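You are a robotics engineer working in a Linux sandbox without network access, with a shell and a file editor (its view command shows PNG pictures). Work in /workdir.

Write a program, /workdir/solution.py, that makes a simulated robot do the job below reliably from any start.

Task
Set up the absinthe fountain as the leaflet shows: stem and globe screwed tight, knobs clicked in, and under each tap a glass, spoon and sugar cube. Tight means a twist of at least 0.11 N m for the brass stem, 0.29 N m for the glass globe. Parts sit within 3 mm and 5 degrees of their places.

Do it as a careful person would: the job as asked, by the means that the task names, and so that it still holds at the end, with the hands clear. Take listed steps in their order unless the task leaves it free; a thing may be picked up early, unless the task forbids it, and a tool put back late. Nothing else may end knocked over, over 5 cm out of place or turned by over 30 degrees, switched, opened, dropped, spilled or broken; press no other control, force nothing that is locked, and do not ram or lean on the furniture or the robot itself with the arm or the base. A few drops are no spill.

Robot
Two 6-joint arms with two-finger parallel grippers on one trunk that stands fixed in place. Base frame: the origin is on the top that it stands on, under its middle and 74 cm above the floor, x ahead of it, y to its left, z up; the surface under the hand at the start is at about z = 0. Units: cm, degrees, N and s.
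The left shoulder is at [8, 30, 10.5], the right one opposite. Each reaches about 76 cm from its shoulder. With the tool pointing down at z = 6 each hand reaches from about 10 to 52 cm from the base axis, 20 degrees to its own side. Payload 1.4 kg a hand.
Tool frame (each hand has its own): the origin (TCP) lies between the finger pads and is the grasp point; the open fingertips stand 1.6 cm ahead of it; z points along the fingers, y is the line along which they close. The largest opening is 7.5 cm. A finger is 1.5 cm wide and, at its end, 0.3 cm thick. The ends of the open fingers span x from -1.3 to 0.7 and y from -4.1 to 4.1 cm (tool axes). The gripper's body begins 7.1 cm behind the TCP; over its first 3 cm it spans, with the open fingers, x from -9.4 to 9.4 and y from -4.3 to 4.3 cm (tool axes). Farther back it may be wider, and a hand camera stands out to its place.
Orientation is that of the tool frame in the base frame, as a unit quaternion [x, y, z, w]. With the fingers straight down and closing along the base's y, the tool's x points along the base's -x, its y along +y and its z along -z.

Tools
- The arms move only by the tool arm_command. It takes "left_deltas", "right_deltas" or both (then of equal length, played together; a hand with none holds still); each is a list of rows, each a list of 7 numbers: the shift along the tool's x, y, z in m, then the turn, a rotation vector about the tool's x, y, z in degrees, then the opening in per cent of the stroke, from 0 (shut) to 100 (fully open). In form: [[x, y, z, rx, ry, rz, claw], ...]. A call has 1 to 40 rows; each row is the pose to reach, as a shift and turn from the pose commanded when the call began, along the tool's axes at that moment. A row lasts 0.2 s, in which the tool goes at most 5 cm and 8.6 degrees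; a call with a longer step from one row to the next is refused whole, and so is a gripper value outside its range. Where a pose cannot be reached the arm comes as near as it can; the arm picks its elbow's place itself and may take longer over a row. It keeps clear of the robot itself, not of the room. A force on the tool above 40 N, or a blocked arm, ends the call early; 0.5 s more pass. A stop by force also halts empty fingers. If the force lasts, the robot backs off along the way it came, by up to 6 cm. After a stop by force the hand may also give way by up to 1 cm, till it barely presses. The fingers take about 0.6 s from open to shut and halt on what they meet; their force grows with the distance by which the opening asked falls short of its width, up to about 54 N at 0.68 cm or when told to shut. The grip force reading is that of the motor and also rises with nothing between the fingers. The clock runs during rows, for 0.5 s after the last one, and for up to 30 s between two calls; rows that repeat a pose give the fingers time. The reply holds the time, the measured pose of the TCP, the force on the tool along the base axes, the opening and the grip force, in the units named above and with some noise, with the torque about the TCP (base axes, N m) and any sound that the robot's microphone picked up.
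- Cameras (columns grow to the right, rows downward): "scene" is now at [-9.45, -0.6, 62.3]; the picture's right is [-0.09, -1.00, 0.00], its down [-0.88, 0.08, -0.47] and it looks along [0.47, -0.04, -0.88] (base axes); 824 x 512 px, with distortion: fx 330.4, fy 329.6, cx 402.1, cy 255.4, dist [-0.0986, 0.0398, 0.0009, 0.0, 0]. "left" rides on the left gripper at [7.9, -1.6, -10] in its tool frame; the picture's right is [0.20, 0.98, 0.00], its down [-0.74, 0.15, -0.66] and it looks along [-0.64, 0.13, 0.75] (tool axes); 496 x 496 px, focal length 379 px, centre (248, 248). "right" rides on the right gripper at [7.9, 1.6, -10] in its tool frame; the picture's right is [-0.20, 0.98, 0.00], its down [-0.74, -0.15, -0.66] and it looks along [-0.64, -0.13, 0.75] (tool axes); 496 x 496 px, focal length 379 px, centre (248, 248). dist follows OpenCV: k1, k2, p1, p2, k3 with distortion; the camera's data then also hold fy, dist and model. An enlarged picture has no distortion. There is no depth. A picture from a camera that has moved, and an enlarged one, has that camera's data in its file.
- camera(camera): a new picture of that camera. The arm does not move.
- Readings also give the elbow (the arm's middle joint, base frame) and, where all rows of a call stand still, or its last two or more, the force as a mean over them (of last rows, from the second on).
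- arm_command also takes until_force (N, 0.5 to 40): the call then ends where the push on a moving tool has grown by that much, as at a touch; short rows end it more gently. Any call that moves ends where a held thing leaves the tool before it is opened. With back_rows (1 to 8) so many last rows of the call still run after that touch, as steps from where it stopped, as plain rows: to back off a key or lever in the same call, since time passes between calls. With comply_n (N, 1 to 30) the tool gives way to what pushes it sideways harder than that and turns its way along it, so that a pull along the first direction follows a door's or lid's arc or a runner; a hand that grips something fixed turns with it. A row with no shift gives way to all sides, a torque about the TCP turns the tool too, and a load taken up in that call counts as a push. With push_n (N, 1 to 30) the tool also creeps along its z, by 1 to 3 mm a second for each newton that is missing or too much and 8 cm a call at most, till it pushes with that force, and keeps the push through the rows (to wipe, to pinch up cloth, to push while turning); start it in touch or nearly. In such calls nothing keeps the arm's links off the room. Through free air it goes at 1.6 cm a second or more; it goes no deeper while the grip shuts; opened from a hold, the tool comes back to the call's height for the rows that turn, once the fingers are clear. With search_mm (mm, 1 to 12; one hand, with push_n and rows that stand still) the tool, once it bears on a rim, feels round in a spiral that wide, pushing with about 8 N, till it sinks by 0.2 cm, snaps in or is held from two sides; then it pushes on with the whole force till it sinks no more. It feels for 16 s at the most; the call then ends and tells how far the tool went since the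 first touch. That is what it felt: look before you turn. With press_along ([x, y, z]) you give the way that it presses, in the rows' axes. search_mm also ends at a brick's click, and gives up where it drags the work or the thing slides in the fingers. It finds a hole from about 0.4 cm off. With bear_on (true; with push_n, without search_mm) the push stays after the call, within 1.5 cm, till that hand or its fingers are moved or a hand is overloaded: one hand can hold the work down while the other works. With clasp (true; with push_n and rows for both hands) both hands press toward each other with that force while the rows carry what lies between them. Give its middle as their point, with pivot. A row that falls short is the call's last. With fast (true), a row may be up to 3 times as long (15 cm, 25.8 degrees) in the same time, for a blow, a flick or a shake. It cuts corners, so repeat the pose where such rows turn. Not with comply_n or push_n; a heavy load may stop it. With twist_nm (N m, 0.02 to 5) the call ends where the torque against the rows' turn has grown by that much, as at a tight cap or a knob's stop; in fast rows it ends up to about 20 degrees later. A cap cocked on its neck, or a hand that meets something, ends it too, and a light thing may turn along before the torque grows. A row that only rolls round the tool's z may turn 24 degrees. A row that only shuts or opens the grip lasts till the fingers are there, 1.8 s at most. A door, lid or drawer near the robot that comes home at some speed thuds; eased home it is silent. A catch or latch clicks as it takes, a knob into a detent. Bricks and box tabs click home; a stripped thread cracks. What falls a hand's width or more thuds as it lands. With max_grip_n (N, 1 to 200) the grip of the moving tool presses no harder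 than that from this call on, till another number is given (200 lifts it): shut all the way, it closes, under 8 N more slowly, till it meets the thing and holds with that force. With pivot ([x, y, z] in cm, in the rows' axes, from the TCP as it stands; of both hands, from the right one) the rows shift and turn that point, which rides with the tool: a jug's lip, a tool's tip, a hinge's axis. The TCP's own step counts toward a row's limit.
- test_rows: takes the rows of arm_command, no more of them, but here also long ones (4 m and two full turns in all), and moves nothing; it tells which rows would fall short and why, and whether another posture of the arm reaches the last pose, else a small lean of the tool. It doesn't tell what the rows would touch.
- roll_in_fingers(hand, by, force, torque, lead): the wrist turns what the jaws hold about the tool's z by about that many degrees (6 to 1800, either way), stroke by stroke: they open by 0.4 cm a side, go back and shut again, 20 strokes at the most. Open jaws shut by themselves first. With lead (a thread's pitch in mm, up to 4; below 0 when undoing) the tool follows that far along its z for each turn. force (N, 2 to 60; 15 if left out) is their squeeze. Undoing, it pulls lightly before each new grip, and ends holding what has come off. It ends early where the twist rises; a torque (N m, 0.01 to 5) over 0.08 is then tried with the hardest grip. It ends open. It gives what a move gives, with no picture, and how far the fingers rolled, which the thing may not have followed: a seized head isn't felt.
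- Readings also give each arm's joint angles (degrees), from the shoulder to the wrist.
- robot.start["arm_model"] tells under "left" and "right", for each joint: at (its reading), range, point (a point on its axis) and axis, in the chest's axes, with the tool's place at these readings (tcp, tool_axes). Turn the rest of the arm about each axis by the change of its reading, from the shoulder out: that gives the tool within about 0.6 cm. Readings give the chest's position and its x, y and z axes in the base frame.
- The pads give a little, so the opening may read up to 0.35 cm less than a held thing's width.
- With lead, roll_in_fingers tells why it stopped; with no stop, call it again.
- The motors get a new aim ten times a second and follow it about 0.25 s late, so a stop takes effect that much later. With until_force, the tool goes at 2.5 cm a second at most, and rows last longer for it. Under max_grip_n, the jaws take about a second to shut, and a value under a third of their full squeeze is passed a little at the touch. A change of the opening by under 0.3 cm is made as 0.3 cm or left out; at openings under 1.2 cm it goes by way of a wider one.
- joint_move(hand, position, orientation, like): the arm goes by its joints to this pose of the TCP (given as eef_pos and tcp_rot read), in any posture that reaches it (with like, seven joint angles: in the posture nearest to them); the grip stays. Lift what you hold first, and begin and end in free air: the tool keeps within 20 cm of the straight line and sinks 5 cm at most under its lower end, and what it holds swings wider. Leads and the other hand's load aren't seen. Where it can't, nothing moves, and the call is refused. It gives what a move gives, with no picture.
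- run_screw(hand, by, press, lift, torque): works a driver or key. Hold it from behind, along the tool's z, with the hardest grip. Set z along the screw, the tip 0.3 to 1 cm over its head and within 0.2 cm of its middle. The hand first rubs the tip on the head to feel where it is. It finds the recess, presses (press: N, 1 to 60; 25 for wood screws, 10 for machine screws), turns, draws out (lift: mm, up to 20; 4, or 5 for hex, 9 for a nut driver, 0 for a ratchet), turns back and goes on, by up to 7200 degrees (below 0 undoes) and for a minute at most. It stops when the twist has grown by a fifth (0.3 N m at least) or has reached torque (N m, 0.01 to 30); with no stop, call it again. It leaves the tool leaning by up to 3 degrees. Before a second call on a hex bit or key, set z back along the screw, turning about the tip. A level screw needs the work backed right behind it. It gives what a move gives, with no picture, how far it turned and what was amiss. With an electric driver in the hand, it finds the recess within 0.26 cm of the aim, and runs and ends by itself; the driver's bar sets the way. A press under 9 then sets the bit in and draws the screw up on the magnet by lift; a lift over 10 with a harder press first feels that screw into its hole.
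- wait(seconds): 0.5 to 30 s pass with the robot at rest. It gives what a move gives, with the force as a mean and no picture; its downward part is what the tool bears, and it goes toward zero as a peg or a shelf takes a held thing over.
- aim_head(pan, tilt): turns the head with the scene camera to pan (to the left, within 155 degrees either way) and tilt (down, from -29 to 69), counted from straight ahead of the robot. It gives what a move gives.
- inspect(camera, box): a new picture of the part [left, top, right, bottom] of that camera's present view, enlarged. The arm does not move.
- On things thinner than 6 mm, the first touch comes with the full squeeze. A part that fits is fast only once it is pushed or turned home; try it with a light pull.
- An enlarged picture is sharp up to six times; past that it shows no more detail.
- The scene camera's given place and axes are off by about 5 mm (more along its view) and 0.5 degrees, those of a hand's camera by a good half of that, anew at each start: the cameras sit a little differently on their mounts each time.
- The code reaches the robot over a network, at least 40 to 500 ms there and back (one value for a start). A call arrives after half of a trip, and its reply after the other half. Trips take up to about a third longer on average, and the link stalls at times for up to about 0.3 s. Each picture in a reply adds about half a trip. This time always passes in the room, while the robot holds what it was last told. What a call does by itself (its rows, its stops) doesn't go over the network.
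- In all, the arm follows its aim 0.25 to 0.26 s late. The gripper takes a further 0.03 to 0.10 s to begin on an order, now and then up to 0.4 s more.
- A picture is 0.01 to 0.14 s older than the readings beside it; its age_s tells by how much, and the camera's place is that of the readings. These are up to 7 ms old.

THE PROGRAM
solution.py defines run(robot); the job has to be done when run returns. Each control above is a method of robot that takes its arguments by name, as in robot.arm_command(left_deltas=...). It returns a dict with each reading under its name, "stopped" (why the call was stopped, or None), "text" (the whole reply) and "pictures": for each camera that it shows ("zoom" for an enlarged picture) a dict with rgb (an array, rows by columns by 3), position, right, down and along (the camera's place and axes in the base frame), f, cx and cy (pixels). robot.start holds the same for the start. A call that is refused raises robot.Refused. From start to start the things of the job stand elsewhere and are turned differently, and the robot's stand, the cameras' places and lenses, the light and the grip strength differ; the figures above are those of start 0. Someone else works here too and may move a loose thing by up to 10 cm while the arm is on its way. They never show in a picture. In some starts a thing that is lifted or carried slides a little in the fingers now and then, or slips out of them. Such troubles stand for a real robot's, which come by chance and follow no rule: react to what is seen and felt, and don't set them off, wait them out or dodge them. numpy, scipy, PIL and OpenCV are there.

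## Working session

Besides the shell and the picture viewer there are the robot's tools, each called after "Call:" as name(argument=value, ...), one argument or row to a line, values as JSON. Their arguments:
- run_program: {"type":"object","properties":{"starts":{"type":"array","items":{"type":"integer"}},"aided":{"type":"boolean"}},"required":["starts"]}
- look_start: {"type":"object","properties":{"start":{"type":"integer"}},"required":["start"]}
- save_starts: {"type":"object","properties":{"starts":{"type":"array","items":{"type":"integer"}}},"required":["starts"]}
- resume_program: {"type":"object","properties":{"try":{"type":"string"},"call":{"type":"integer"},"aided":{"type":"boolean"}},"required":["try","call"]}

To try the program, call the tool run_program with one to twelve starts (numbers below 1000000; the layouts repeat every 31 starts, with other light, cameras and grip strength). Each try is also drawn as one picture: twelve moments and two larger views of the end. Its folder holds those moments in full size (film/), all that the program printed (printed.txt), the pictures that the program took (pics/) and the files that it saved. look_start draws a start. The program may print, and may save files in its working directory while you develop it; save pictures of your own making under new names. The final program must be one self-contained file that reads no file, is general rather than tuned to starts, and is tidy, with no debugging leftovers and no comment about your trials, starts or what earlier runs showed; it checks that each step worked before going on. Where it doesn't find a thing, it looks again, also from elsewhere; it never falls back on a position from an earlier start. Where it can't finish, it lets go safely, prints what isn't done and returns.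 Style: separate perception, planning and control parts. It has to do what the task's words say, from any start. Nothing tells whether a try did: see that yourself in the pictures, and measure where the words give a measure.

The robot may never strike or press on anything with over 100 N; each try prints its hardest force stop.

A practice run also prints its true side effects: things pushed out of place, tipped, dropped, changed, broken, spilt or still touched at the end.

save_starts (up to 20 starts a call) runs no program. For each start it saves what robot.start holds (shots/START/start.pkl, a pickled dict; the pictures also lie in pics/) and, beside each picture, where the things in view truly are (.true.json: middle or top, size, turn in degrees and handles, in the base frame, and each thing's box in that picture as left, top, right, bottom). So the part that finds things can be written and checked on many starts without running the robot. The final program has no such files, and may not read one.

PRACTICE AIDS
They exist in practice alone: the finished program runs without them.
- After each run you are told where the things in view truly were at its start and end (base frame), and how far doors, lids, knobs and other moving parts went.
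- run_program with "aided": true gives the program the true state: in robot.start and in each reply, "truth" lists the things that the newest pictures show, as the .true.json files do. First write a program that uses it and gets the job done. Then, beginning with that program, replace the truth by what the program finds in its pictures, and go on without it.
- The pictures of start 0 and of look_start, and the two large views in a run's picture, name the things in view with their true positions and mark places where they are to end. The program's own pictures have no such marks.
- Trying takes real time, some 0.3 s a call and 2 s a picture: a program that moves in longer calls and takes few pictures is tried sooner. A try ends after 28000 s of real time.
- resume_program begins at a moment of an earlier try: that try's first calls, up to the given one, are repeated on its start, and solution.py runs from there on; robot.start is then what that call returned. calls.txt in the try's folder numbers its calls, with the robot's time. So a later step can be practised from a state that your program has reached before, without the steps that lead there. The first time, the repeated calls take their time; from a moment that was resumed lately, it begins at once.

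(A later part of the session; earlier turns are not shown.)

```bash
cd /workdir && cat src/52_scout.py src/60_job.py
```

```text
# ------------------------------------------------------------------------------------------------
# Control: looking for things
# ------------------------------------------------------------------------------------------------

# Things that are only kept clear of, and how many of each there may be.
FURNITURE = {"leaflet": 2, "stand": 1, "pick block": 1, "dish": 1, "block": 1}

# What is looked for, in this order, and the least likeness that counts.
LEAST = {"leaflet": 0.48, "stand": 0.42, "pick block": 0.36, "dish": 0.48, "block": 0.42, "globe": 0.33,
         "glass": 0.42, "stem": 0.58, "crossarm": 0.48, "lid": 0.46, "spoon": 0.6, "cube": 0.55, "knob": 0.48}


def around(point, distance):
    return np.clip([point[:2] - distance, point[:2] + distance], *REACH)


class Sight:
    """A camera's whole view with its tints, and a way to enlarge parts of it."""

    def __init__(self, view, enlarge, phantoms=()):
        self.view, self.enlarge, self.phantoms = view, enlarge, list(phantoms)
        self.table = table_colour(view)
        self.maps, self.enlarged = tint_maps(view, self.table), []

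    def closer(self, thing):
        """An enlarged view of a thing, with its tints."""
        corners = thing.corners()
        for view, maps in self.enlarged:
            pixels = view.project(corners)[0]
            if view.inside(pixels, 12).all() and np.ptp(pixels, axis=0).max() > 30:
                return view, maps
        view = self.enlarge(corners) or self.view
        self.enlarged = self.enlarged[-3:] + [(view, tint_maps(view, self.table))]
        return self.enlarged[-1]

    def examine(self, thing, known):
        """Fits a thing that may be here, and tells its likeness. Promising parts are enlarged."""
        least, score = LEAST[thing.kind], 0
        for close in (False, True):
            view, maps = self.closer(thing) if close else (self.view, self.maps)
            stand(thing, thing.pose, 1.5 * grain(thing.kind), 8)
            Fit([(view, thing)], known, 0.25)
            score = likeness(view, maps, thing, known)
            if thing.kind not in PARTS or contrasts(view, maps, thing.kind, thing.pose, np.zeros((1, 3))) < least - 0.1:
                break
        return 0 if intrudes(thing, known, 0.8) else score

    def find(self, kind, known, attitudes, area):
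        """The likeliest thing of a kind that is not known yet, and its likeness."""
        best, known = (0, None), known + self.phantoms
        for thing in sightings(self.view, self.maps, kind, attitudes, area, known + [POLE], 4):
            best = max(best, (self.examine(thing, known), thing), key=lambda item: item[0])
            if best[0] > LEAST[kind] + 0.2:
                break
        return best


class Scout:
    """Keeps the list of the things on the table."""

    def __init__(self, rig):
        self.rig, self.things, self.scores = rig, [], {}
        self.base = Thing("base", Frame())
        self.phantoms = []   # doubtful sightings by the head that a closer look did not bear out
        self.fruitless = 0   # searches in a row that left something missing; each makes it less choosy

    def all(self, kind):
        return [thing for thing in self.things if thing.kind == kind]

    def missing(self):
        return [kind for kind in LEAST if len(self.all(kind)) < PARTS.get(kind, 0)]

    def is_doubtful(self, thing):
        return self.scores[thing] < LEAST[thing.kind] + 0.15

    def strike_off(self, thing):
        self.things.remove(thing)
        if self.is_doubtful(thing):
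            self.phantoms.append(Thing(thing.kind, Frame(thing.pose)))

    def head_sight(self, pan):
        rig = self.rig
        rig.aim_head(pan)
        frame = Frame(rig.head_frame().pose)
        return Sight(rig.head_view(frame), functools.partial(rig.head_view, frame), self.phantoms)

    def hand_sight(self, arm):
        arm.lens.reset()
        return Sight(self.rig.hand_view(arm), functools.partial(self.rig.hand_view, arm))

    def gather(self, sight, kinds, area=REACH, any_way=False):
        """Adds what a sight shows of these kinds. A better match replaces a doubtful one."""
        for kind in kinds:
            count = (PARTS | FURNITURE)[kind]
            for _ in range(count):
                full = len(self.all(kind)) == count
                rival = min(filter(self.is_doubtful, self.all(kind)), key=self.scores.get, default=None) if full else None
                if full and rival is None:
                    break
                known = [thing for thing in self.things if thing is not rival]
                limits = {"leaflet": ([45, -np.inf], np.inf), "dish": around(self.base.position, 45)}
                score, thing = sight.find(kind, known, RESTS[kind][:None if any_way else 1],
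                                          np.clip(area, *limits.get(kind, REACH)))
                if score < self.scores.get(rival, LEAST[kind] - 0.03 * min(self.fruitless, 4)):
                    break
                self.things[:] = known + [thing]
                self.scores[thing] = score
        self.add_rest(sight)

    def add_rest(self, sight):
        """The spoons hide most of their rest, so it is fitted from where they lie."""
        spoons = self.all("spoon")
        if len(spoons) == 2 and not self.all("rest"):
            pose = pose_of(spoons[0].pose[:3, :3], (spoons[0].position + spoons[1].position) / 2)
            rest = Thing("rest", Frame())
            stand(rest, pose @ shift(0, -1, -REST_HEIGHT) @ rot_z(90), 0.4, 3)
            Fit([(sight.closer(rest)[0], rest)], self.things)
            self.things.append(rest)

    def find_base(self):
        """Finds the base, turns the head to it, and calibrates the head's camera by it."""
        rig, base = self.rig, self.base
        for pan in (0, -50, 50):
            sight = self.head_sight(pan)
            for guess in sightings(sight.view, sight.maps, "base", RESTS["base"], REACH, [POLE], 3):
                rig.aim_head(pan_to(guess.position))
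                frame = rig.head_frame()
                if self.fit_base(guess.pose, frame):
                    rig.head_error, rig.home_pan = inverse(rig.head_pose) @ frame.pose, rig.pan
                    return self.things.append(base)
        raise Setback("the base was not found")

    def follow_base(self, distance):
        """Whether the base is found again within a distance of where it was."""
        base, pose = self.base, self.base.pose
        others = [thing for thing in self.things if not thing.frame.rides_on(base.frame)]
        sight = self.head_sight(self.rig.home_pan)
        guesses = sightings(sight.view, sight.maps, "base", RESTS["base"], around(base.position, distance), others, 3)
        for guess in [guess.pose for guess in guesses] + [pose]:
            if self.fit_base(min(guess @ TURNS["base"], key=lambda turned: gap(turned, pose)[1]), self.rig.head_frame()):
                return True
        stand(base, pose, 0.01, 0.03)
        return False

    def fit_base(self, pose, frame):
        """Whether the head sees the base at about this pose."""
        base = self.base
        stand(base, pose, 2, 5)
        view = self.rig.head_view(frame, base.corners(), 4)
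        supported = view and Fit([(view, base)], self.things).support(base) > 0.6
        self.fix_base()
        return supported and agreement([view], base, self.things)[1] > 0.45

    def fix_base(self):
        stand(self.base, shift(*self.base.position[:2], 0) @ rot_z(heading(self.base.pose[:3, 0])), 0.01, 0.03)

    def survey(self, kinds, any_way=False):
        """Looks toward the base and to both sides of it."""
        for side in (0, -45, 45):
            self.gather(self.head_sight(pan_to(self.base.position + [0, side, 0])), kinds, any_way=any_way)

    def blind_spots(self, near):
        """Spots of the table to show to a hand's camera: those near a point or hidden from the head first."""
        grid = np.stack(np.meshgrid((16, 32, 48), np.arange(-75, 76, 18) + self.base.position[1], 0), -1).reshape(-1, 3)
        grid = grid[np.abs(grid[:, 1]) < REACH[1, 1] - 10]
        blockers = self.things + [thing for arm in self.rig.arms for thing in arm.parked_body()]
        hidden = np.mean([hidden_by(blockers, grid + [x, y, 1], self.rig.head_pose[:3, 3])
                          for x, y in itertools.product((-6, 0, 6), repeat=2)], 0)
        return grid[np.argsort(norm(grid - near) - 60 * hidden)]


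# ------------------------------------------------------------------------------------------------
# The job
# ------------------------------------------------------------------------------------------------

PATIENCE = 8   # setbacks at one place before giving up
STAGINGS = 4   # rounds of moving parts to where they can be reached


class Job:
    """Follows the leaflet, checks each step, and goes back to whatever is not right."""

    def __init__(self, robot):
        self.rig = Rig(robot)
        self.scout = Scout(self.rig)
        self.base, self.things = self.scout.base, self.scout.things
        self.planner = Planner(self.rig.arms, self.things, self.rig.head_pose[:3, 3])
        self.hands = Hands(self.rig, self.planner, self.base)
        self.places, self.last_seen = leaflet_places(), {}
        self.stagings, self.snaps_before = STAGINGS, {}

    def run(self):
        """A part that is in its place but cannot be put quite right does not hold up the later steps."""
        setbacks = collections.Counter()
        while True:
            place = next((place for place in self.places
                          if not place.done and not (place.thing and setbacks[place] >= PATIENCE)), None)
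            if setbacks[place] >= PATIENCE:
                break
            try:
                self.find_all(place)
                if place:
                    self.fill(place)
                elif self.finish():
                    break
            except Setback as setback:
                print(f"Setback: {setback}")
                setbacks[place] += 1
                self.recover(setback, setbacks[place] % 2 == 0)
        self.wind_up()

    # Finding

    def find_all(self, place):
        """Makes sure that the parts are known, at least those for this place."""
        if self.base not in self.things:
            self.scout.find_base()
            self.scout.survey(LEAST)
            self.last_seen = dict.fromkeys(self.scout.missing(), self.base.position)
            if not self.last_seen:
                self.planner.mark_out()
        self.follow_base()
        if self.last_seen or (place and place.kind in self.scout.missing()):
            self.look_again()
            self.planner.mark_out()
        if place and not place.thing and not self.loose(place.kind):
            raise Setback(f"no {place.kind} was found")

    def clear_view(self):
        for arm in self.rig.arms:
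            self.hands.rise(arm, 8 * (norm(arm.q - PARKED) > 8))
            self.hands.park(arm)

    def follow_base(self):
        """Finds the base again if it is lost."""
        if "base" in self.last_seen:
            if not self.scout.follow_base(14):
                self.clear_view()
                if not self.scout.follow_base(30):
                    raise Setback("the base was not found")
            del self.last_seen["base"]

    def look_again(self):
        """Looks for missing parts near where they were, then all round, then from above with the hands."""
        scout, hands, places = self.scout, self.hands, self.last_seen
        self.last_seen = {}
        for parked in (False, True):
            for kind in set(scout.missing()) & set(places):
                if parked:
                    self.clear_view()
                self.rig.face(places[kind])
                scout.gather(scout.head_sight(self.rig.pan), [kind], around(places[kind], 15), True)
        if scout.missing():
            scout.survey(scout.missing(), True)
        spots = [*places.values(), *scout.blind_spots(next(iter(places.values()), self.base.position))[:14]]
        for spot in itertools.takewhile(lambda _: scout.missing(), spots):
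            self.look_down(spot)
        scout.fruitless = scout.fruitless + 1 if scout.missing() else 0
        if scout.fruitless:
            scout.phantoms.clear()
        hands.vouched = {thing for kind, spot in places.items() for thing in scout.all(kind)
                         if norm(thing.middle - spot) < 0.8}

    def look_down(self, spot):
        """Looks for missing parts round a spot with a hand's camera, and measures what it finds."""
        scout, hands, known = self.scout, self.hands, list(self.things)
        arm, postures = self.planner.vantage(spot)
        for posture in far_apart(postures, scout.fruitless % 4 + 1)[-1:]:
            hands.bring_out(arm)
            hands.travel(arm, posture, opening=OPENING)
            scout.gather(scout.hand_sight(arm), scout.missing(), around(spot, 22), True)
        for thing in [thing for thing in self.things if thing not in known and thing.kind in PARTS]:
            if not hands.measure(arm, thing):
                scout.strike_off(thing)

    def loose(self, kind):
        return [thing for thing in self.scout.all(kind) if all(place.thing is not thing for place in self.places)]

    def guides(self, place):
        """What the cameras go by near a place: the base, the stem and what the part rests on."""
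        near = dict.fromkeys([self.places[0], place.under])
        return [self.base] + [other.thing for other in near if other and other is not place and other.thing]

    # The steps

    def fill(self, place):
        """Does what is still to do at a place, or at a like one that is better done first."""
        if place.thing is None:
            free = [other for other in self.places if other.kind == place.kind and other.thing is None]
            held = [arm.held for arm in self.rig.arms if arm.held]
            if held and held[0].kind != place.kind:
                return self.put_aside(held[0])
            if self.stagings and not held:
                self.stage()
            _, thing, place, *_ = rehearse(self.planner, self.base, held or self.loose(place.kind), free)
            self.snaps_before[place] = self.rig.snaps
            arm = self.insert(thing, place)
        elif place.kind not in (*SCREWED, "knob"):
            arm = self.adjust(place)
        if place.kind in SCREWED:
            arm = self.hands.screw(place.thing, SCREWED[place.kind], self.guides(place))
            place.seat(place.thing, self.base)
        elif place.kind == "knob":
            arm = self.hands.click(place.thing, self.guides(place))
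            if self.rig.snaps == self.snaps_before[place]:
                raise Setback("the knob has not clicked")
            place.seat(place.thing, self.base)
        place.done = True
        for each in self.rig.arms:
            each.snags, each.mishaps = [], []
        self.review(arm)
        if not place.done:
            raise Setback(f"the {place.kind} is not quite in its place")

    def stage(self):
        """Moves the parts that would be out of reach when their turn comes."""
        while self.stagings:
            self.stagings -= 1
            free = [place for place in self.places if place.thing is None]
            things = [thing for kind in PARTS for thing in self.loose(kind)]
            moves = 0
            for thing, spots in hemmed_in(self.planner, self.base, things, free):
                if self.planner.route(thing, spots):
                    self.hands.set_down(*self.hands.bring(thing, spots))
                    moves += 1
            self.stagings *= moves > 0

    def insert(self, thing, place):
        """Brings a part to its place and leaves it there, not yet turned or pushed home."""
        hands, guides = self.hands, self.guides(place)
        arm, goal = hands.bring(thing, place.goal(self.base))
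        if place.kind in SCREWED:
            hands.line_up(arm, goal, 1.15, guides)
            hands.feel_in(arm, goal, 0.75, 0.25)
        elif place.kind == "crossarm":
            hands.line_up(arm, goal, 4.5, guides)
            hands.lower(arm, goal, 3.3)
            hands.feel_in(arm, goal, 3.0, 0.15)
        elif place.kind == "knob":
            place.under.thing.frame.reset(spread=FREEDOM["crossarm"])
            hands.line_up(arm, goal, 1.7, guides, 0.05)
            for height in (1.2, 0.7, 0.2):
                hands.lower(arm, goal, height)
        else:
            hands.line_up(arm, goal, 1.1 if place.kind == "lid" else 0.7, guides)
            hands.lower(arm, goal, 0.03 if place.kind == "glass" else 0.1)
        try:
            hands.let_go(arm)
        finally:
            if not arm.held:
                place.seat(thing, self.base, 0.15 * (place.kind in (*SCREWED, "knob")))
        return arm

    def adjust(self, place):
        """Puts right a part that is nearly in its place."""
        hands, thing, guides = self.hands, place.thing, self.guides(place)
        knobs = [other.thing for other in self.places if other.kind == "knob" and other.done]
        if place.kind == "crossarm" and knobs:
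            return hands.swing(thing, knobs, guides + [thing])
        hold, goal = hands.hold_on([thing])[1], place.goal(self.base)
        goal = goal.only(np.argmin([gap(thing.pose, pose)[1] for pose in goal.poses]))
        try:
            hands.take(thing, hold, 0.6, guides)
            hands.set_down(hold.arm, goal, guides, 0.1)
        finally:
            if hold.arm.held:
                place.thing = None
            elif thing.frame.parent is None:
                place.seat(thing, self.base)
        return hold.arm

    def put_aside(self, thing):
        stops = self.planner.stops(thing, Goal(thing.pose))[0][:100]
        self.hands.set_down(*self.hands.bring(thing, Goal(stops[:, None] @ TURNS[thing.kind])))

    # Checking

    def review(self, arm=None):
        """Measures the base and the parts on it anew, and notes which are not in their places."""
        rig, base = self.rig, self.base
        filled = [place for place in self.places if place.thing]
        parts = [place.thing for place in filled]
        rig.face(base.position)
        frame = rig.head_frame()
        views = [rig.head_view(frame, np.vstack([thing.corners() for thing in [base] + parts]))]
        views += [rig.hand_view(arm)] if arm else []
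        stand(base, base.pose, 0.3, 2)
        for place in filled:
            place.thing.frame.reset(spread=scatter(FREEDOM[place.kind]) / 6)
        self.hands.look(arm or rig.arms[0], [base] + parts, views)
        self.scout.fix_base()
        self.hands.confirm(base, views)
        doubtful = []
        for place in filled:
            frame = place.thing.frame
            before = frame.pose, frame.covariance
            borne, seen = revise(views, place.thing, self.things, scatter(FREEDOM[place.kind]))
            if (borne < 0.35 and seen > 0.6) or not place.is_right(base, self.places):
                doubtful.append(place)
                frame.reset(*before)
        for place in doubtful:
            self.examine(place)

    def examine(self, place):
        """Settles by a close look whether a part is in its place."""
        thing, spread = place.thing, scatter(FREEDOM[place.kind])
        others = [self.base] + [other.thing for other in self.places if other.thing and other is not place]
        views = self.hands.close_views(thing, others)
        thing.frame.reset(spread=spread / 3)
        Fit([(view, part) for part in others + [thing] for view in views], self.things)
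        borne, seen = revise(views, thing, self.things, spread)
        if borne < 0.3 and seen > 0.6:
            self.forget(thing)
        place.done = place.done and place.is_right(self.base, self.places)

    def finish(self):
        """Whether a last look, with the hands out of the way, finds nothing new to put right."""
        done = [place for place in self.places if place.done]
        for arm in self.rig.arms:
            self.hands.park(arm)
        self.review()
        return all(place.done for place in done)

    # Setbacks

    def recover(self, setback, afresh):
        """Gets the hands clear after a setback, forgets what is not where it was, and looks for harm done.

        To begin afresh, what is held is put down.
        """
        hands, lost = self.hands, setback.thing if isinstance(setback, Lost) else None
        doubtful = [place for place in self.places if lost and place.thing is lost]
        jolted = any(arm.snags or arm.held for arm in self.rig.arms)
        try:
            for arm in self.rig.arms:
                arm.mishaps.append(arm.q)
                if arm.held and (arm.held is lost or arm.width < arm.grip.width / 2):
                    self.forget(arm.held)
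                    arm.held = None
            if lost in self.things and not doubtful:
                self.forget(lost)
            for arm in self.rig.arms:
                self.rig.relax(arm)
                if arm.engaged and not arm.held:
                    hands.let_go(arm)
                elif arm.held or (arm.snags and norm(arm.q - PARKED) > 8):
                    hands.rise(arm, 3)
            self.follow_base()
            for arm in self.rig.arms:
                if arm.held:
                    hands.look_in_hand(arm)
                    if afresh:
                        self.put_aside(arm.held)
            for place in doubtful:
                self.examine(place)
            if jolted and self.base in self.things and not any(arm.held for arm in self.rig.arms):
                self.review()
        except Setback as further:
            print(f"Setback: {further}")

    def forget(self, thing):
        self.stagings = STAGINGS
        self.last_seen[thing.kind] = thing.middle
        if thing is not self.base:
            self.scout.strike_off(thing)
        for place in self.places:
            if place.thing is thing:
                place.thing, place.done = None, False

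    def wind_up(self):
        """Lets go safely, takes the hands away and says what is not done."""
        for arm in self.rig.arms:
            with contextlib.suppress(Setback):
                if arm.held:
                    self.put_aside(arm.held)
            with contextlib.suppress(Setback):
                if arm.held:
                    self.hands.abandon(arm)
                elif arm.engaged:
                    self.hands.let_go(arm)
            with contextlib.suppress(Setback):
                self.hands.park(arm)
        undone = [place.kind for place in self.places if not place.done]
        print("Not done: " + ", ".join(undone) if undone else "The fountain is set up.")


def run(robot):
    job = Job(robot)
    job.rig.park_both()
    job.run()
```

Call:
run_program(
  starts=[6,13,14,15],
  aided=true,
)

```text
start 6: the program ran to its end; ended at 1608 s after 786 calls; force stops 0; side effects: none; picture: runs/050_start6/film.png
truly, at the start (base frame, cm): marble base middle [29.9, 18.0, 2.6], turned -94.0 degrees; brass crossarm middle [52.6, -12.8, 1.5], turned -164.0 degrees; brass lid middle [29.4, 61.1, 1.9], turned -78.0 degrees; absinthe glass middle [12.2, 17.8, 5.0], turned 169.0 degrees; slotted spoon middle [44.1, 10.3, 1.7], turned -7.0 degrees; sugar cube middle [43.4, 37.4, 1.2], turned -90.0 degrees; absinthe glass middle [23.5, 49.1, 5.0], turned -62.0 degrees; slotted spoon middle [49.8, 9.6, 1.7], turned -7.0 degrees; sugar cube middle [43.8, 33.1, 1.2], turned -80.0 degrees; brass stem middle [18.1, -5.4, 1.5], turned 19.0 degrees; green tap knob middle [30.6, -0.9, 0.9], turned -108.0 degrees; green tap knob middle [34.3, -8.1, 0.9], turned -40.0 degrees; sugar dish middle [43.6, 35.2, 0.4], turned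 -85.0 degrees; spoon rest middle [47.1, 11.3, 0.8], turned -97.0 degrees; fountain leaflet middle [63.6, 22.0, 13.3], turned -90.0 degrees; small wooden block middle [40.5, -1.5, 1.0], turned 0.0 degrees
truly, at the end (base frame, cm): marble base middle [29.8, 17.9, 2.6], turned -94.0 degrees; brass crossarm middle [29.8, 18.0, 17.7], turned -93.0 degrees; brass lid middle [29.9, 18.0, 31.5], turned -157.0 degrees; absinthe glass middle [29.1, 8.2, 7.1], turned 144.0 degrees; slotted spoon middle [32.7, 27.5, 12.3], turned 87.0 degrees; sugar cube middle [30.2, 27.6, 13.2], turned -93.0 degrees; absinthe glass middle [30.5, 27.7, 7.1], turned -127.0 degrees; slotted spoon middle [31.7, 8.0, 12.3], turned 86.0 degrees; sugar cube middle [29.4, 8.0, 13.2], turned 87.0 degrees; brass stem middle [29.8, 17.9, 12.2], turned -96.0 degrees; green tap knob middle [30.3, 25.5, 19.0], turned 123.0 degrees; green tap knob middle [29.4, 10.5, 19.0], turned -65.0 degrees; glass globe middle [29.8, 17.9, 24.8], turned -87.0 degrees
stem@162 glass@195 glass@236 spoon@266 spoon@294 [336] examine cube
[342]   -> False [0.26 0.97] [-0.22  0.    0.03]1.0t0
Setback: the cube is not quite in its place
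[342]   ^ at fill
cube@368 cube@400 crossarm@462 knob@523 knob@598 [716] examine spoon
[722]   -> False [0.29 0.78] [0.14 0.1  0.03]0.0t0
globe@722 spoon@747 [777] examine stem
[784]   -> True [0.05 0.24] [0.   0.   0.05]t0
lid@784 The fountain is set up.

END calls 786 real 1372s cpu 168s sim None

start 13: the program ran to its end; ended at 1657 s after 873 calls; force stops 0; side effects: none; picture: runs/050_start13/film.png
truly, at the start (base frame, cm): marble base middle [18.7, 21.2, 2.6], turned -92.0 degrees; brass crossarm middle [40.4, -21.2, 1.5], turned 78.0 degrees; brass lid middle [55.6, 51.7, 1.9], turned -41.0 degrees; absinthe glass middle [34.5, 41.1, 5.0], turned 32.0 degrees; slotted spoon middle [42.1, 12.9, 1.7], turned -2.0 degrees; sugar cube middle [38.7, 29.5, 1.2], turned -79.0 degrees; absinthe glass middle [18.8, 46.7, 5.0], turned 114.0 degrees; slotted spoon middle [47.9, 12.7, 1.7], turned -2.0 degrees; sugar cube middle [39.9, 25.2, 1.2], turned -69.0 degrees; brass stem middle [29.9, -2.7, 1.5], turned 102.0 degrees; green tap knob middle [11.7, 3.5, 0.9], turned -78.0 degrees; green tap knob middle [30.3, 27.7, 0.9], turned 154.0 degrees; glass globe middle [24.8, 59.6, 5.6], turned -114.0 degrees; sugar dish middle [39.3, 27.4, 0.4], turned -74.0 degrees; spoon rest middle [45.1, 14.1, 0.8], turned -92.0 degrees; fountain leaflet middle [63.8, 24.1, 13.3], turned -92.0 degrees
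truly, at the end (base frame, cm): marble base middle [18.5, 21.0, 2.6], turned -91.0 degrees; brass crossarm middle [18.6, 21.0, 17.7], turned 90.0 degrees; brass lid middle [18.4, 21.0, 31.5], turned -11.0 degrees; absinthe glass middle [18.3, 11.2, 7.1], turned -62.0 degrees; slotted spoon middle [21.1, 30.6, 12.3], turned 89.0 degrees; sugar cube middle [18.7, 30.7, 13.2], turned -1.0 degrees; absinthe glass middle [18.8, 30.8, 7.1], turned 91.0 degrees; slotted spoon middle [20.7, 11.0, 12.3], turned 89.0 degrees; sugar cube middle [18.3, 11.0, 13.2], turned 179.0 degrees; brass stem middle [18.5, 21.0, 12.2], turned -89.0 degrees; green tap knob middle [18.6, 28.5, 19.0], turned -63.0 degrees; green tap knob middle [18.6, 13.5, 19.0], turned -80.0 degrees; glass globe middle [18.5, 21.0, 24.8], turned 116.0 degrees
stem@171 glass@226 glass@248 spoon@282 spoon@317 cube@339 cube@365 crossarm@416 [511] examine glass
[518]   -> True [0.12 0.06] [ 0.   -0.13 -0.05]t0
knob@518 knob@581 globe@742 lid@811 [813] examine crossarm
[813]   -> False [0.25 1.1 ] [ 0.   -0.1  -0.05]1.0t0
[813] examine globe
[819]   -> True [0.22 0.43] [ 0.    0.   -0.05]t0
crossarm@864 [866] examine globe
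[872]   -> True [0.23 0.54] [ 0.    0.   -0.05]t0
The fountain is set up.

END calls 873 real 1473s cpu 232s sim 1657.0

start 14: the program ran to its end; ended at 1485 s after 809 calls; force stops 1, the hardest at 41 N; side effects: none; picture: runs/050_start14/film.png
truly, at the start (base frame, cm): marble base middle [33.5, 4.1, 2.6], turned -91.0 degrees; brass crossarm middle [34.0, -27.8, 1.5], turned 174.0 degrees; brass lid middle [14.8, 14.4, 1.9], turned -39.0 degrees; absinthe glass middle [30.0, 24.5, 5.0], turned 116.0 degrees; slotted spoon middle [44.2, -6.2, 1.7], turned 3.0 degrees; sugar cube middle [47.9, 14.8, 1.2], turned -94.0 degrees; slotted spoon middle [50.0, -5.9, 1.7], turned 3.0 degrees; sugar cube middle [48.0, 10.4, 1.2], turned -84.0 degrees; brass stem middle [14.2, 0.2, 1.5], turned -109.0 degrees; green tap knob middle [53.9, -23.2, 0.9], turned 47.0 degrees; glass globe middle [40.6, 26.7, 5.6], turned 85.0 degrees; small wooden block middle [40.5, -21.5, 1.0], turned 0.0 degrees; sugar dish middle [48.0, 12.6, 0.4], turned -89.0 degrees; spoon rest middle [47.0, -4.7, 0.8], turned -87.0 degrees; cocktail pick middle [33.5, 61.0, 6.9], turned 90.0 degrees; pick block middle [33.5, 61.0, 1.3], turned 0.0 degrees
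truly, at the end (base frame, cm): marble base middle [33.5, 4.1, 2.6], turned -91.0 degrees; brass crossarm middle [33.5, 4.1, 17.7], turned -90.0 degrees; brass lid middle [33.6, 4.1, 31.5], turned -79.0 degrees; absinthe glass middle [33.4, -5.7, 7.1], turned 84.0 degrees; slotted spoon middle [31.1, 13.9, 12.3], turned -91.0 degrees; sugar cube middle [33.4, -5.7, 13.2], turned -91.0 degrees; absinthe glass middle [33.7, 13.9, 7.1], turned -104.0 degrees; slotted spoon middle [30.9, -5.7, 12.3], turned -91.0 degrees; sugar cube middle [33.7, 13.7, 13.2], turned -92.0 degrees; brass stem middle [33.5, 4.1, 12.2], turned 128.0 degrees; green tap knob middle [33.6, -3.4, 19.0], turned -133.0 degrees; green tap knob middle [33.5, 11.6, 19.0], turned -102.0 degrees; glass globe middle [33.5, 4.1, 24.8], turned 27.0 degrees
[39] look again ['knob']
[115] still missing []
stem@223 Setback: the left arm met something
[243]   ^ at fill>insert>line_up>glide>follow>rows
glass@269 glass@307 spoon@341 spoon@374 cube@403 cube@448 Setback: the crossarm is not where it was
[459]   ^ at fill>insert>bring>take>glide>follow>rows
[464] look again ['crossarm']
[468] still missing []
crossarm@515 knob@596 knob@672 globe@784 lid@807 The fountain is set up.

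END calls 809 real 1314s cpu 189s sim None

start 15: the program ran to its end; ended at 1289 s after 693 calls; force stops 0; side effects: none; picture: runs/050_start15/film.png
truly, at the start (base frame, cm): marble base middle [31.8, -10.1, 2.6], turned -90.0 degrees; brass crossarm middle [19.0, -47.5, 1.5], turned 125.0 degrees; brass lid middle [19.5, 24.0, 1.9], turned -152.0 degrees; absinthe glass middle [33.9, 38.5, 5.0], turned -70.0 degrees; slotted spoon middle [42.4, -15.7, 1.7], turned 7.0 degrees; sugar cube middle [46.0, 6.9, 1.2], turned -95.0 degrees; absinthe glass middle [12.3, 0.7, 5.0], turned -62.0 degrees; slotted spoon middle [48.1, -14.9, 1.7], turned 7.0 degrees; sugar cube middle [46.0, 2.5, 1.2], turned -85.0 degrees; brass stem middle [17.6, -15.2, 1.5], turned 59.0 degrees; green tap knob middle [38.5, -44.9, 0.9], turned -1.0 degrees; green tap knob middle [23.5, -30.5, 0.9], turned -157.0 degrees; glass globe middle [36.0, 19.4, 5.6], turned -164.0 degrees; small wooden block middle [40.5, -31.5, 1.0], turned 0.0 degrees; spoon rest middle [45.1, -14.0, 0.8], turned -83.0 degrees; pick block middle [33.5, 51.0, 1.3], turned 0.0 degrees
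truly, at the end (base frame, cm): marble base middle [31.8, -10.1, 2.6], turned -90.0 degrees; brass crossarm middle [31.8, -10.1, 17.7], turned -91.0 degrees; brass lid middle [31.9, -10.1, 31.5], turned 171.0 degrees; absinthe glass middle [31.9, -0.3, 7.1], turned -161.0 degrees; slotted spoon middle [29.5, -0.2, 12.3], turned -90.0 degrees; sugar cube middle [32.0, -0.3, 13.2], turned -91.0 degrees; absinthe glass middle [31.7, -19.8, 7.1], turned -141.0 degrees; slotted spoon middle [29.3, -19.8, 12.3], turned -90.0 degrees; sugar cube middle [31.8, -19.9, 13.2], turned 180.0 degrees; brass stem middle [31.8, -10.1, 12.2], turned -141.0 degrees; green tap knob middle [31.9, -2.6, 19.0], turned -152.0 degrees; green tap knob middle [31.7, -17.6, 19.0], turned -132.0 degrees; glass globe middle [31.8, -10.1, 24.8], turned 155.0 degrees
stem@138 glass@187 glass@213 spoon@250 spoon@278 cube@308 cube@348 crossarm@384 knob@436 [490] examine crossarm
[490]   -> False [0.06 1.71] [ 0.    0.   -0.05]1.0t0
knob@490 crossarm@521 globe@650 lid@691 The fountain is set up.

END calls 693 real 1129s cpu 140s sim None
```

```bash
cd /workdir && cat src/55_hands.py
```

```text
# ------------------------------------------------------------------------------------------------
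# Control: looking, taking, carrying and letting go
# ------------------------------------------------------------------------------------------------

FINGER_PLAY = 0.09   # both fingers together may stand this far to one side


def slip(arm, down, across, turn):
    """Covariance of the held thing's pose if it may have slid between the pads, down and across, and turned."""
    up, skew = arm.present()[2, :3], turn * (0.04 if arm.grip.flat else 0.3)
    pads = inverse(arm.held.frame.pose) @ rot_y(math.degrees(math.atan2(up[0], up[2])))
    return scatter((across, FINGER_PLAY, down, skew, turn, skew), pads)


def far_apart(postures, count):
    """Some of the postures: a middling one, then each as far from those before as can be."""
    chosen = []
    for _ in range(min(count, len(postures))):
        apart = [norm(postures - q) for q in chosen] or [-norm(postures - postures.mean(0))]
        chosen.append(postures[np.min(apart, 0).argmax()])
    return chosen


class Hands:
    """Moves things about, steered by the cameras."""

    def __init__(self, rig, planner, base):
        self.rig, self.planner, self.things, self.base = rig, planner, planner.things, base
        self.calibrated, self.vouched = set(), set()   # arms; things that were found again in the same place

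    # Looking

    def views(self, arm, points):
        """New views of some points: the head's, enlarged round them, and the hand's."""
        rig = self.rig
        rig.face(points.mean(0))
        views = [rig.head_view(rig.head_frame(), points), rig.hand_view(arm)]
        return [view for view in views if view]

    def look(self, arm, wanted, views):
        """Fits the wanted things, and with them the hand's true pose, to the views."""
        arm.loosen()
        arm.lens.reset(spread=(0.02, 0.05))
        fit = Fit([(view, thing) for view in views for thing in wanted], self.things)
        arm.learn()
        arm.lens.reset(arm.lens.expected)
        for frame in fit.frames:
            if any(thing.frame.rides_on(frame) for thing in wanted) and frame is not arm.frame:
                frame.reset(spread=frame.posterior + 0.002 * frame.covariance)
        return fit

    def calibrate(self, arm):
        """Finds the hand camera's place from the fingers, and the arm's errors from views of a landmark."""
        landmark, q = self.planner.landmark(arm)
        if landmark.frame.parent is None and landmark is not self.base:
            stand(landmark, landmark.pose, 0.3, 3)
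        fingers, misses = [], 0
        for posture in far_apart(q, 5):
            self.travel(arm, posture, opening=OPENING)
            arm.lens.reset(arm.lens.pose, (0.3, 0.25))
            view = self.rig.hand_view(arm)
            view.blockers = [arm.palm]
            if Fit([(view, arm.fingers())]).traces:
                fingers.append(to_twist(inverse(arm.mount) @ arm.lens.pose))
            arm.lens.reset(arm.mount @ from_twist(np.median(fingers or [np.zeros(6)], 0)))
            view.blockers += [arm.fingers()] + self.rig.other(arm).body()
            fit = self.look(arm, [landmark], [view] if landmark is self.base else self.views(arm, landmark.corners()))
            misses += not fit.traces
            if misses == 2:
                raise Lost(landmark)
        self.calibrated.add(arm)

    def look_in_hand(self, arm, guides=(), points=None):
        """Finds how the held thing sits in the fingers, among the things that guide it."""
        thing, frame = arm.held, arm.held.frame
        if arm.width < arm.grip.width / 2:
            raise Lost(thing)
        views = self.views(arm, thing.corners() if points is None else points)
        frame.reset(arm.seat[0], arm.seat[1] + slip(arm, 0.08, 0.04, 1.2))
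        self.look(arm, [*guides, thing], views)
        if guides:
            self.confirm(self.base, views)
        fitted = frame.pose
        borne, seen = revise(views, thing, self.things, slip(arm, 0.3, 0.15, 5))
        if frame.pose is not fitted or not guides:
            arm.seat = frame.pose, frame.covariance
        if borne < 0.3 and seen > 1:
            raise Setback(f"the {thing.kind} is not seen in the hand")

    def measure(self, arm, thing):
        """Measures a thing on the table from close by, from two sides. Returns whether it is borne out."""
        supports = []
        stand(thing, thing.pose, 2, 8)
        for posture in far_apart(self.planner.viewpoints(arm, thing.middle, thing)[:15], 2):
            self.travel(arm, posture, opening=OPENING)
            supports.append(self.look(arm, [thing], self.views(arm, thing.corners())).support(thing))
        return max(supports, default=1) > 0.55

    def close_views(self, thing, guides):
        """Enlarged views of a part on the fountain from two sides, by a hand's camera."""
        arm, postures = self.planner.vantage(thing.middle, thing)
        self.bring_out(arm)
        views = []
        for posture in far_apart(postures, 2):
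            self.travel(arm, posture, opening=OPENING)
            self.look(arm, guides, [self.rig.hand_view(arm)])
            views += [view.detach() for view in [self.rig.hand_view(arm, thing.corners(), 4)] if view]
        return views

    def confirm(self, thing, views, least=0.4):
        """Makes sure that views which take in a thing show it where it is thought to be."""
        borne, seen = agreement(views, thing, self.things)
        if seen > 0.25 and borne < least:
            raise Lost(thing)

    # Moving

    def travel(self, arm, goal, level=False, opening=None, pace=1.0):
        """Goes to a posture by a clear way; `level` keeps the held thing upright where it can."""
        load = upright = None
        width = arm.width if arm.held else max(arm.width, opening or 0)
        if arm.held:
            load = apply(arm.held.frame.pose, arm.held.shape.skin)
            upright = arm.held.frame.pose[:3, 2] if level else None
        search = functools.partial(self.planner.space(arm, arm.held, False).path, arm.q, goal, width, load)
        legs = search(upright) or (search() if level else None)
        if legs is None:
            arm.snags.append(goal)
            raise Setback(f"the {arm.name} arm has no clear way")
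        self.rig.follow(arm, legs, pace, 3, opening)

    def park(self, arm):
        if norm(arm.q - PARKED) > 8:
            self.travel(arm, PARKED)

    def bring_out(self, arm):
        """Makes an arm ready to work."""
        self.park(self.rig.other(arm))
        if arm not in self.calibrated:
            self.calibrate(arm)

    def rise(self, arm, height):
        """Lifts the hand straight up by this much, or as far as that leads into the clear."""
        q = arm.solve(shift(0, 0, np.arange(0, height + 0.1, 0.5)) @ arm.present())
        load = arm.held and apply(arm.held.frame.pose, arm.held.shape.skin)
        gaps = self.planner.space(arm, arm.held, False).clearance(q, arm.width, load)
        free = np.append(gaps >= min(gaps[0] - 0.3, 1), False).argmin()
        if free > 1 and joint_room(q[1]) > 0:
            self.rig.follow(arm, [q[:free]], 0.3)

    def reach(self, thing, hold, guides=()):
        """Brings the open fingers round a thing."""
        arm, grip, grasp = hold
        self.travel(arm, arm.solve(thing.pose @ grasp @ shift(0, 0, -grip.back)), opening=grip.opening)
        arm.grip = grip
        views = self.views(arm, thing.corners())
        if guides:
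            self.look(arm, [*guides, thing], views)
            self.confirm(self.base, views)
            self.confirm(thing, views, 0.3)
        else:
            stand(thing, thing.pose, 0.4, 5)
            if self.look(arm, [thing], views).support(thing) < 0.55 and thing not in self.vouched:
                raise Lost(thing)
            self.vouched.discard(thing)
        self.rig.glide(arm, thing.pose @ grasp @ shift(0, 0, -grip.back / 2))
        arm.engaged = True
        self.rig.glide(arm, thing.pose @ grasp, 0.25, 0.1)

    def shut_on(self, thing, hold):
        arm, grip, _ = hold
        self.rig.grip(arm, 0, grip.force)
        if not -0.6 < arm.width - grip.width < 0.42:
            raise Lost(thing)

    def take(self, thing, hold, lift=LIFT + 0.4, guides=()):
        """Takes a thing and lifts it."""
        arm = hold.arm
        self.reach(thing, hold, guides)
        self.shut_on(thing, hold)
        arm.held, arm.source = thing, thing.pose
        skew = 0 if hold.grip.flat else 1
        miss = to_twist(inverse(arm.present()) @ thing.pose @ hold.grasp) * [1, 0, 1, skew, 1, skew]
        thing.frame.parent = arm.frame
        thing.frame.reset(from_twist(miss) @ inverse(hold.grasp))
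        arm.seat = thing.frame.pose, slip(arm, 0.13, 0.13, 3)
        self.rig.glide(arm, shift(0, 0, lift) @ arm.present(), within=0.4)
        self.look_in_hand(arm)

    def carry(self, arm, goal):
        """Carries the held thing to above the handiest of a goal's poses, and returns that one."""
        thing = arm.held
        grasp = inverse(thing.frame.pose)
        costs = self.planner.goal_costs(self.planner.space(arm, thing), arm.grip, goal, grasp[None], True)[0]
        if np.isinf(costs).all():
            raise Setback(f"the {thing.kind} cannot be put in place as it is held")
        goal = goal.only(costs.argmin())
        level = thing.kind in ("glass", "globe") and lean(thing.pose) < 20
        self.travel(arm, arm.solve(shift(0, 0, goal.lift) @ goal.pose @ grasp), level, pace=0.7)
        return goal

    def line_up(self, arm, goal, height, guides, within=0.08):
        """Brings the held thing to this height straight above its goal, as the cameras show it."""
        thing = arm.held
        for attempt in range(8):
            points = np.vstack([thing.corners(), apply(goal.pose, thing.shape.corners)])
            self.look_in_hand(arm, guides, points)
            aim = shift(0, 0, height) @ goal.pose
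            miss = norm((thing.position - aim[:3, 3]) * [1, 1, 0.3])
            if miss < within * (1 + attempt / 5) and gap(thing.pose, aim)[1] < 1.2 + attempt / 8:
                return
            self.rig.glide(arm, aim @ inverse(thing.frame.pose), 0.25, 0.06)
        raise Setback(f"the {thing.kind} could not be lined up")

    def lower(self, arm, goal, height):
        self.rig.glide(arm, shift(0, 0, height) @ goal.pose @ inverse(arm.held.frame.pose), 0.15, 0.08)

    def height_over(self, arm, goal):
        return arm.held.position[2] - goal.pose[2, 3]

    def feel_in(self, arm, goal, rim, enough):
        """Lowers the held thing into a close fit, circling under a light push wherever it catches."""
        seat = goal.pose @ inverse(arm.held.frame.pose)
        self.rig.glide(arm, shift(0, 0, rim - 0.15) @ seat, 0.15)
        angles, radius, lead = np.linspace(0, 4 * np.pi, 17)[1:], 0.1, 0
        while radius < 0.6:
            before = self.height_over(arm, goal)
            if before < enough:
                return self.rig.relax(arm)
            radii = radius * np.minimum(np.minimum(angles, angles[-1] - angles) / 2, 1)
            heights = np.maximum(before - lead * angles / angles[-1], 0)
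            postures = arm.solve(shift(radii * np.cos(angles), radii * np.sin(angles), heights) @ seat)
            self.rig.rows(arm, arm.pressing(postures, arm.held.position, 2), touching=True)
            sunk = before - self.height_over(arm, goal)
            radius, lead = (0.06, min(2 * sunk, 0.6)) if sunk > 0.07 else (radius + 0.12, 0)
            if sunk > 0.07 and before - sunk < rim - 0.25:
                seat = shift(0, 0, sunk - before) @ arm.present()
        raise Setback(f"the {arm.held.kind} did not go in")

    def let_go(self, arm, pose=None):
        """Opens the fingers and draws the hand back. What it held is taken to rest at `pose`."""
        if arm.held:
            stand(arm.held, arm.held.pose if pose is None else pose, 0.25, 4)
        opening = min(OPENING, max(arm.grip.opening, arm.width + 0.8 * (arm.opening == 0)))
        self.rig.rows(arm, [self.rig.aim(arm)] * 3, np.linspace(arm.width, opening, 4)[1:])
        arm.held = None
        q = arm.solve(arm.present() @ shift(0, 0, -np.linspace(0, arm.grip.back + 0.3, 10)))
        self.rig.follow(arm, [q[:max(2, np.append(joint_room(q) > -1, False).argmin())]], 0.3)
        arm.engaged = False

    def abandon(self, arm):
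        """Lowers the held thing onto whatever is under it, and lets go."""
        q = arm.solve(shift(0, 0, -np.arange(0, 40, 0.3)) @ arm.present())
        load = apply(arm.held.frame.pose, arm.held.shape.skin)
        free = np.append(self.planner.space(arm, arm.held, False).clearance(q, arm.width, load) > 0.1, False).argmin()
        if free > 1:
            self.rig.follow(arm, [q[:free]], 0.3)
        self.let_go(arm)

    def set_down(self, arm, goal, guides=(), height=0.03):
        """Lowers the held thing onto its goal and lets go."""
        self.line_up(arm, goal, 0.7, guides, 0.08 if guides else 0.4)
        self.lower(arm, goal, height)
        self.let_go(arm, goal.pose)

    def bring(self, thing, goal):
        """Carries a thing to above its goal, setting it down and taking it anew where that is needed."""
        for _ in range(12):
            arm = next((arm for arm in self.rig.arms if arm.held is thing), None)
            route = self.planner.route(thing, goal) or self.planner.imagine(caution=-1).route(thing, goal)
            if route is None:
                break
            if arm:
                where = self.carry(arm, route.first_stop)
                if route.first_stop is goal:
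                    return arm, where
                self.set_down(arm, where)
            else:
                ready = route.hold.arm in self.calibrated
                self.bring_out(route.hold.arm)
                if ready:
                    self.take(thing, route.hold)
        raise Setback(f"no way was found to bring the {thing.kind} to its place")

    def hold_on(self, things):
        """The handiest hold on one of some things that stay about where they are, its arm made ready."""
        options = [(*self.planner.hold(thing, GRIPS[thing.kind][0]), thing) for thing in things]
        _, hold, thing = min(options, key=lambda option: option[0])
        if hold is None:
            raise Setback(f"the {thing.kind} cannot be reached")
        self.bring_out(hold.arm)
        return thing, hold

    def swing(self, crossarm, knobs, guides):
        """Takes the crossarm by a knob and swings it in line with the base."""
        knob, hold = self.hold_on(knobs)
        arm, base = hold.arm, self.base
        crossarm.frame.reset(spread=FREEDOM["crossarm"])
        self.reach(knob, hold, guides)
        self.rig.grip(arm, 0, 15)
        for _ in range(5):
            crossarm.frame.reset(spread=scatter((0.02, 0.02, 0.02, 0.1, 0.1, 1)))
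            self.look(arm, guides, self.views(arm, crossarm.corners()))
            back = rot_z(-heading(crossarm.frame.pose[:3, 0]))
            if gap(back, np.eye(4))[1] < 0.4:
                break
            self.rig.glide(arm, base.pose @ back @ inverse(base.pose) @ arm.present(), 0.15, 0.05)
            crossarm.frame.reset(back @ crossarm.frame.pose, FREEDOM["crossarm"])
        self.let_go(arm)
        return arm

    def click(self, knob, guides):
        """Pushes a knob home, harder and harder till it snaps."""
        hold = self.planner.push(knob)
        if hold is None:
            raise Setback("the knob cannot be pushed")
        rig, arm, hover = self.rig, hold.arm, HOVER * (hold.grip is PUSH)
        self.bring_out(arm)
        self.reach(knob, hold, guides)
        touch = shift(0, 0, -hover) @ knob.pose @ hold.grasp
        if hover:
            rig.glide(arm, touch, 0.15)
        else:
            self.shut_on(knob, hold)
        q, snaps = arm.solve(touch), rig.snaps
        for force in range(8, 37, 4):
            if rig.snaps == snaps:
                rig.ease(arm, arm.pressing(q, knob.position, force))
        rig.ease(arm, q)
        if hover:
            rig.glide(arm, shift(0, 0, 2 * hover) @ touch, 0.15)
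        self.let_go(arm)
        return arm

    def screw(self, thing, torque, guides):
        """Turns a part down its thread stroke by stroke, till it holds against this torque."""
        hold, span = self.planner.stroke(thing)
        if hold is None:
            raise Setback(f"the {thing.kind} cannot be turned")
        rig, arm = self.rig, hold.arm
        self.bring_out(arm)
        self.reach(thing, hold, guides)
        stroke = arm.solve(thing.pose @ rot_z(-np.linspace(0, span, span // 5 + 1)) @ hold.grasp)
        seated = False
        for _ in range(5 * 360 // span):
            self.shut_on(thing, hold)
            if not seated:
                seated = rig.rows(arm, list(stroke[1:]), touching=True, twist_nm=0.08)["stopped"]
            elif self.tighten(thing, hold, span, torque):
                self.let_go(arm)
                return arm
            else:
                seated = False
            back = stroke[norm(stroke - arm.q).argmin()::-1]
            rig.grip(arm, hold.grip.opening)
            rig.rows(arm, [*back, back[-1], back[-1]], touching=True)
        raise Setback(f"the {thing.kind} did not come tight")

    def tighten(self, thing, hold, span, torque):
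        """Twists a gripped part harder and harder, without pushing it aside, till the wrist reads this torque."""
        arm, _, grasp = hold
        axis, readings = apply(thing.pose, grasp[2, 3] * UP), [0]
        for twist in np.arange(0.3, 3.5, 0.1):
            angle = -heading((inverse(thing.pose) @ arm.present() @ inverse(grasp))[:3, 0])
            q = arm.solve(thing.pose @ rot_z(-angle) @ grasp)
            if angle > span or min(readings[-2:]) >= torque:
                break
            readings.append(self.rig.ease(arm, arm.pressing(q, axis, 5, twist))[arm.name + "_torque"][2])
        self.rig.ease(arm, arm.pressing(q, axis, 0, 0.2))
        return min(readings[-2:]) >= torque
```

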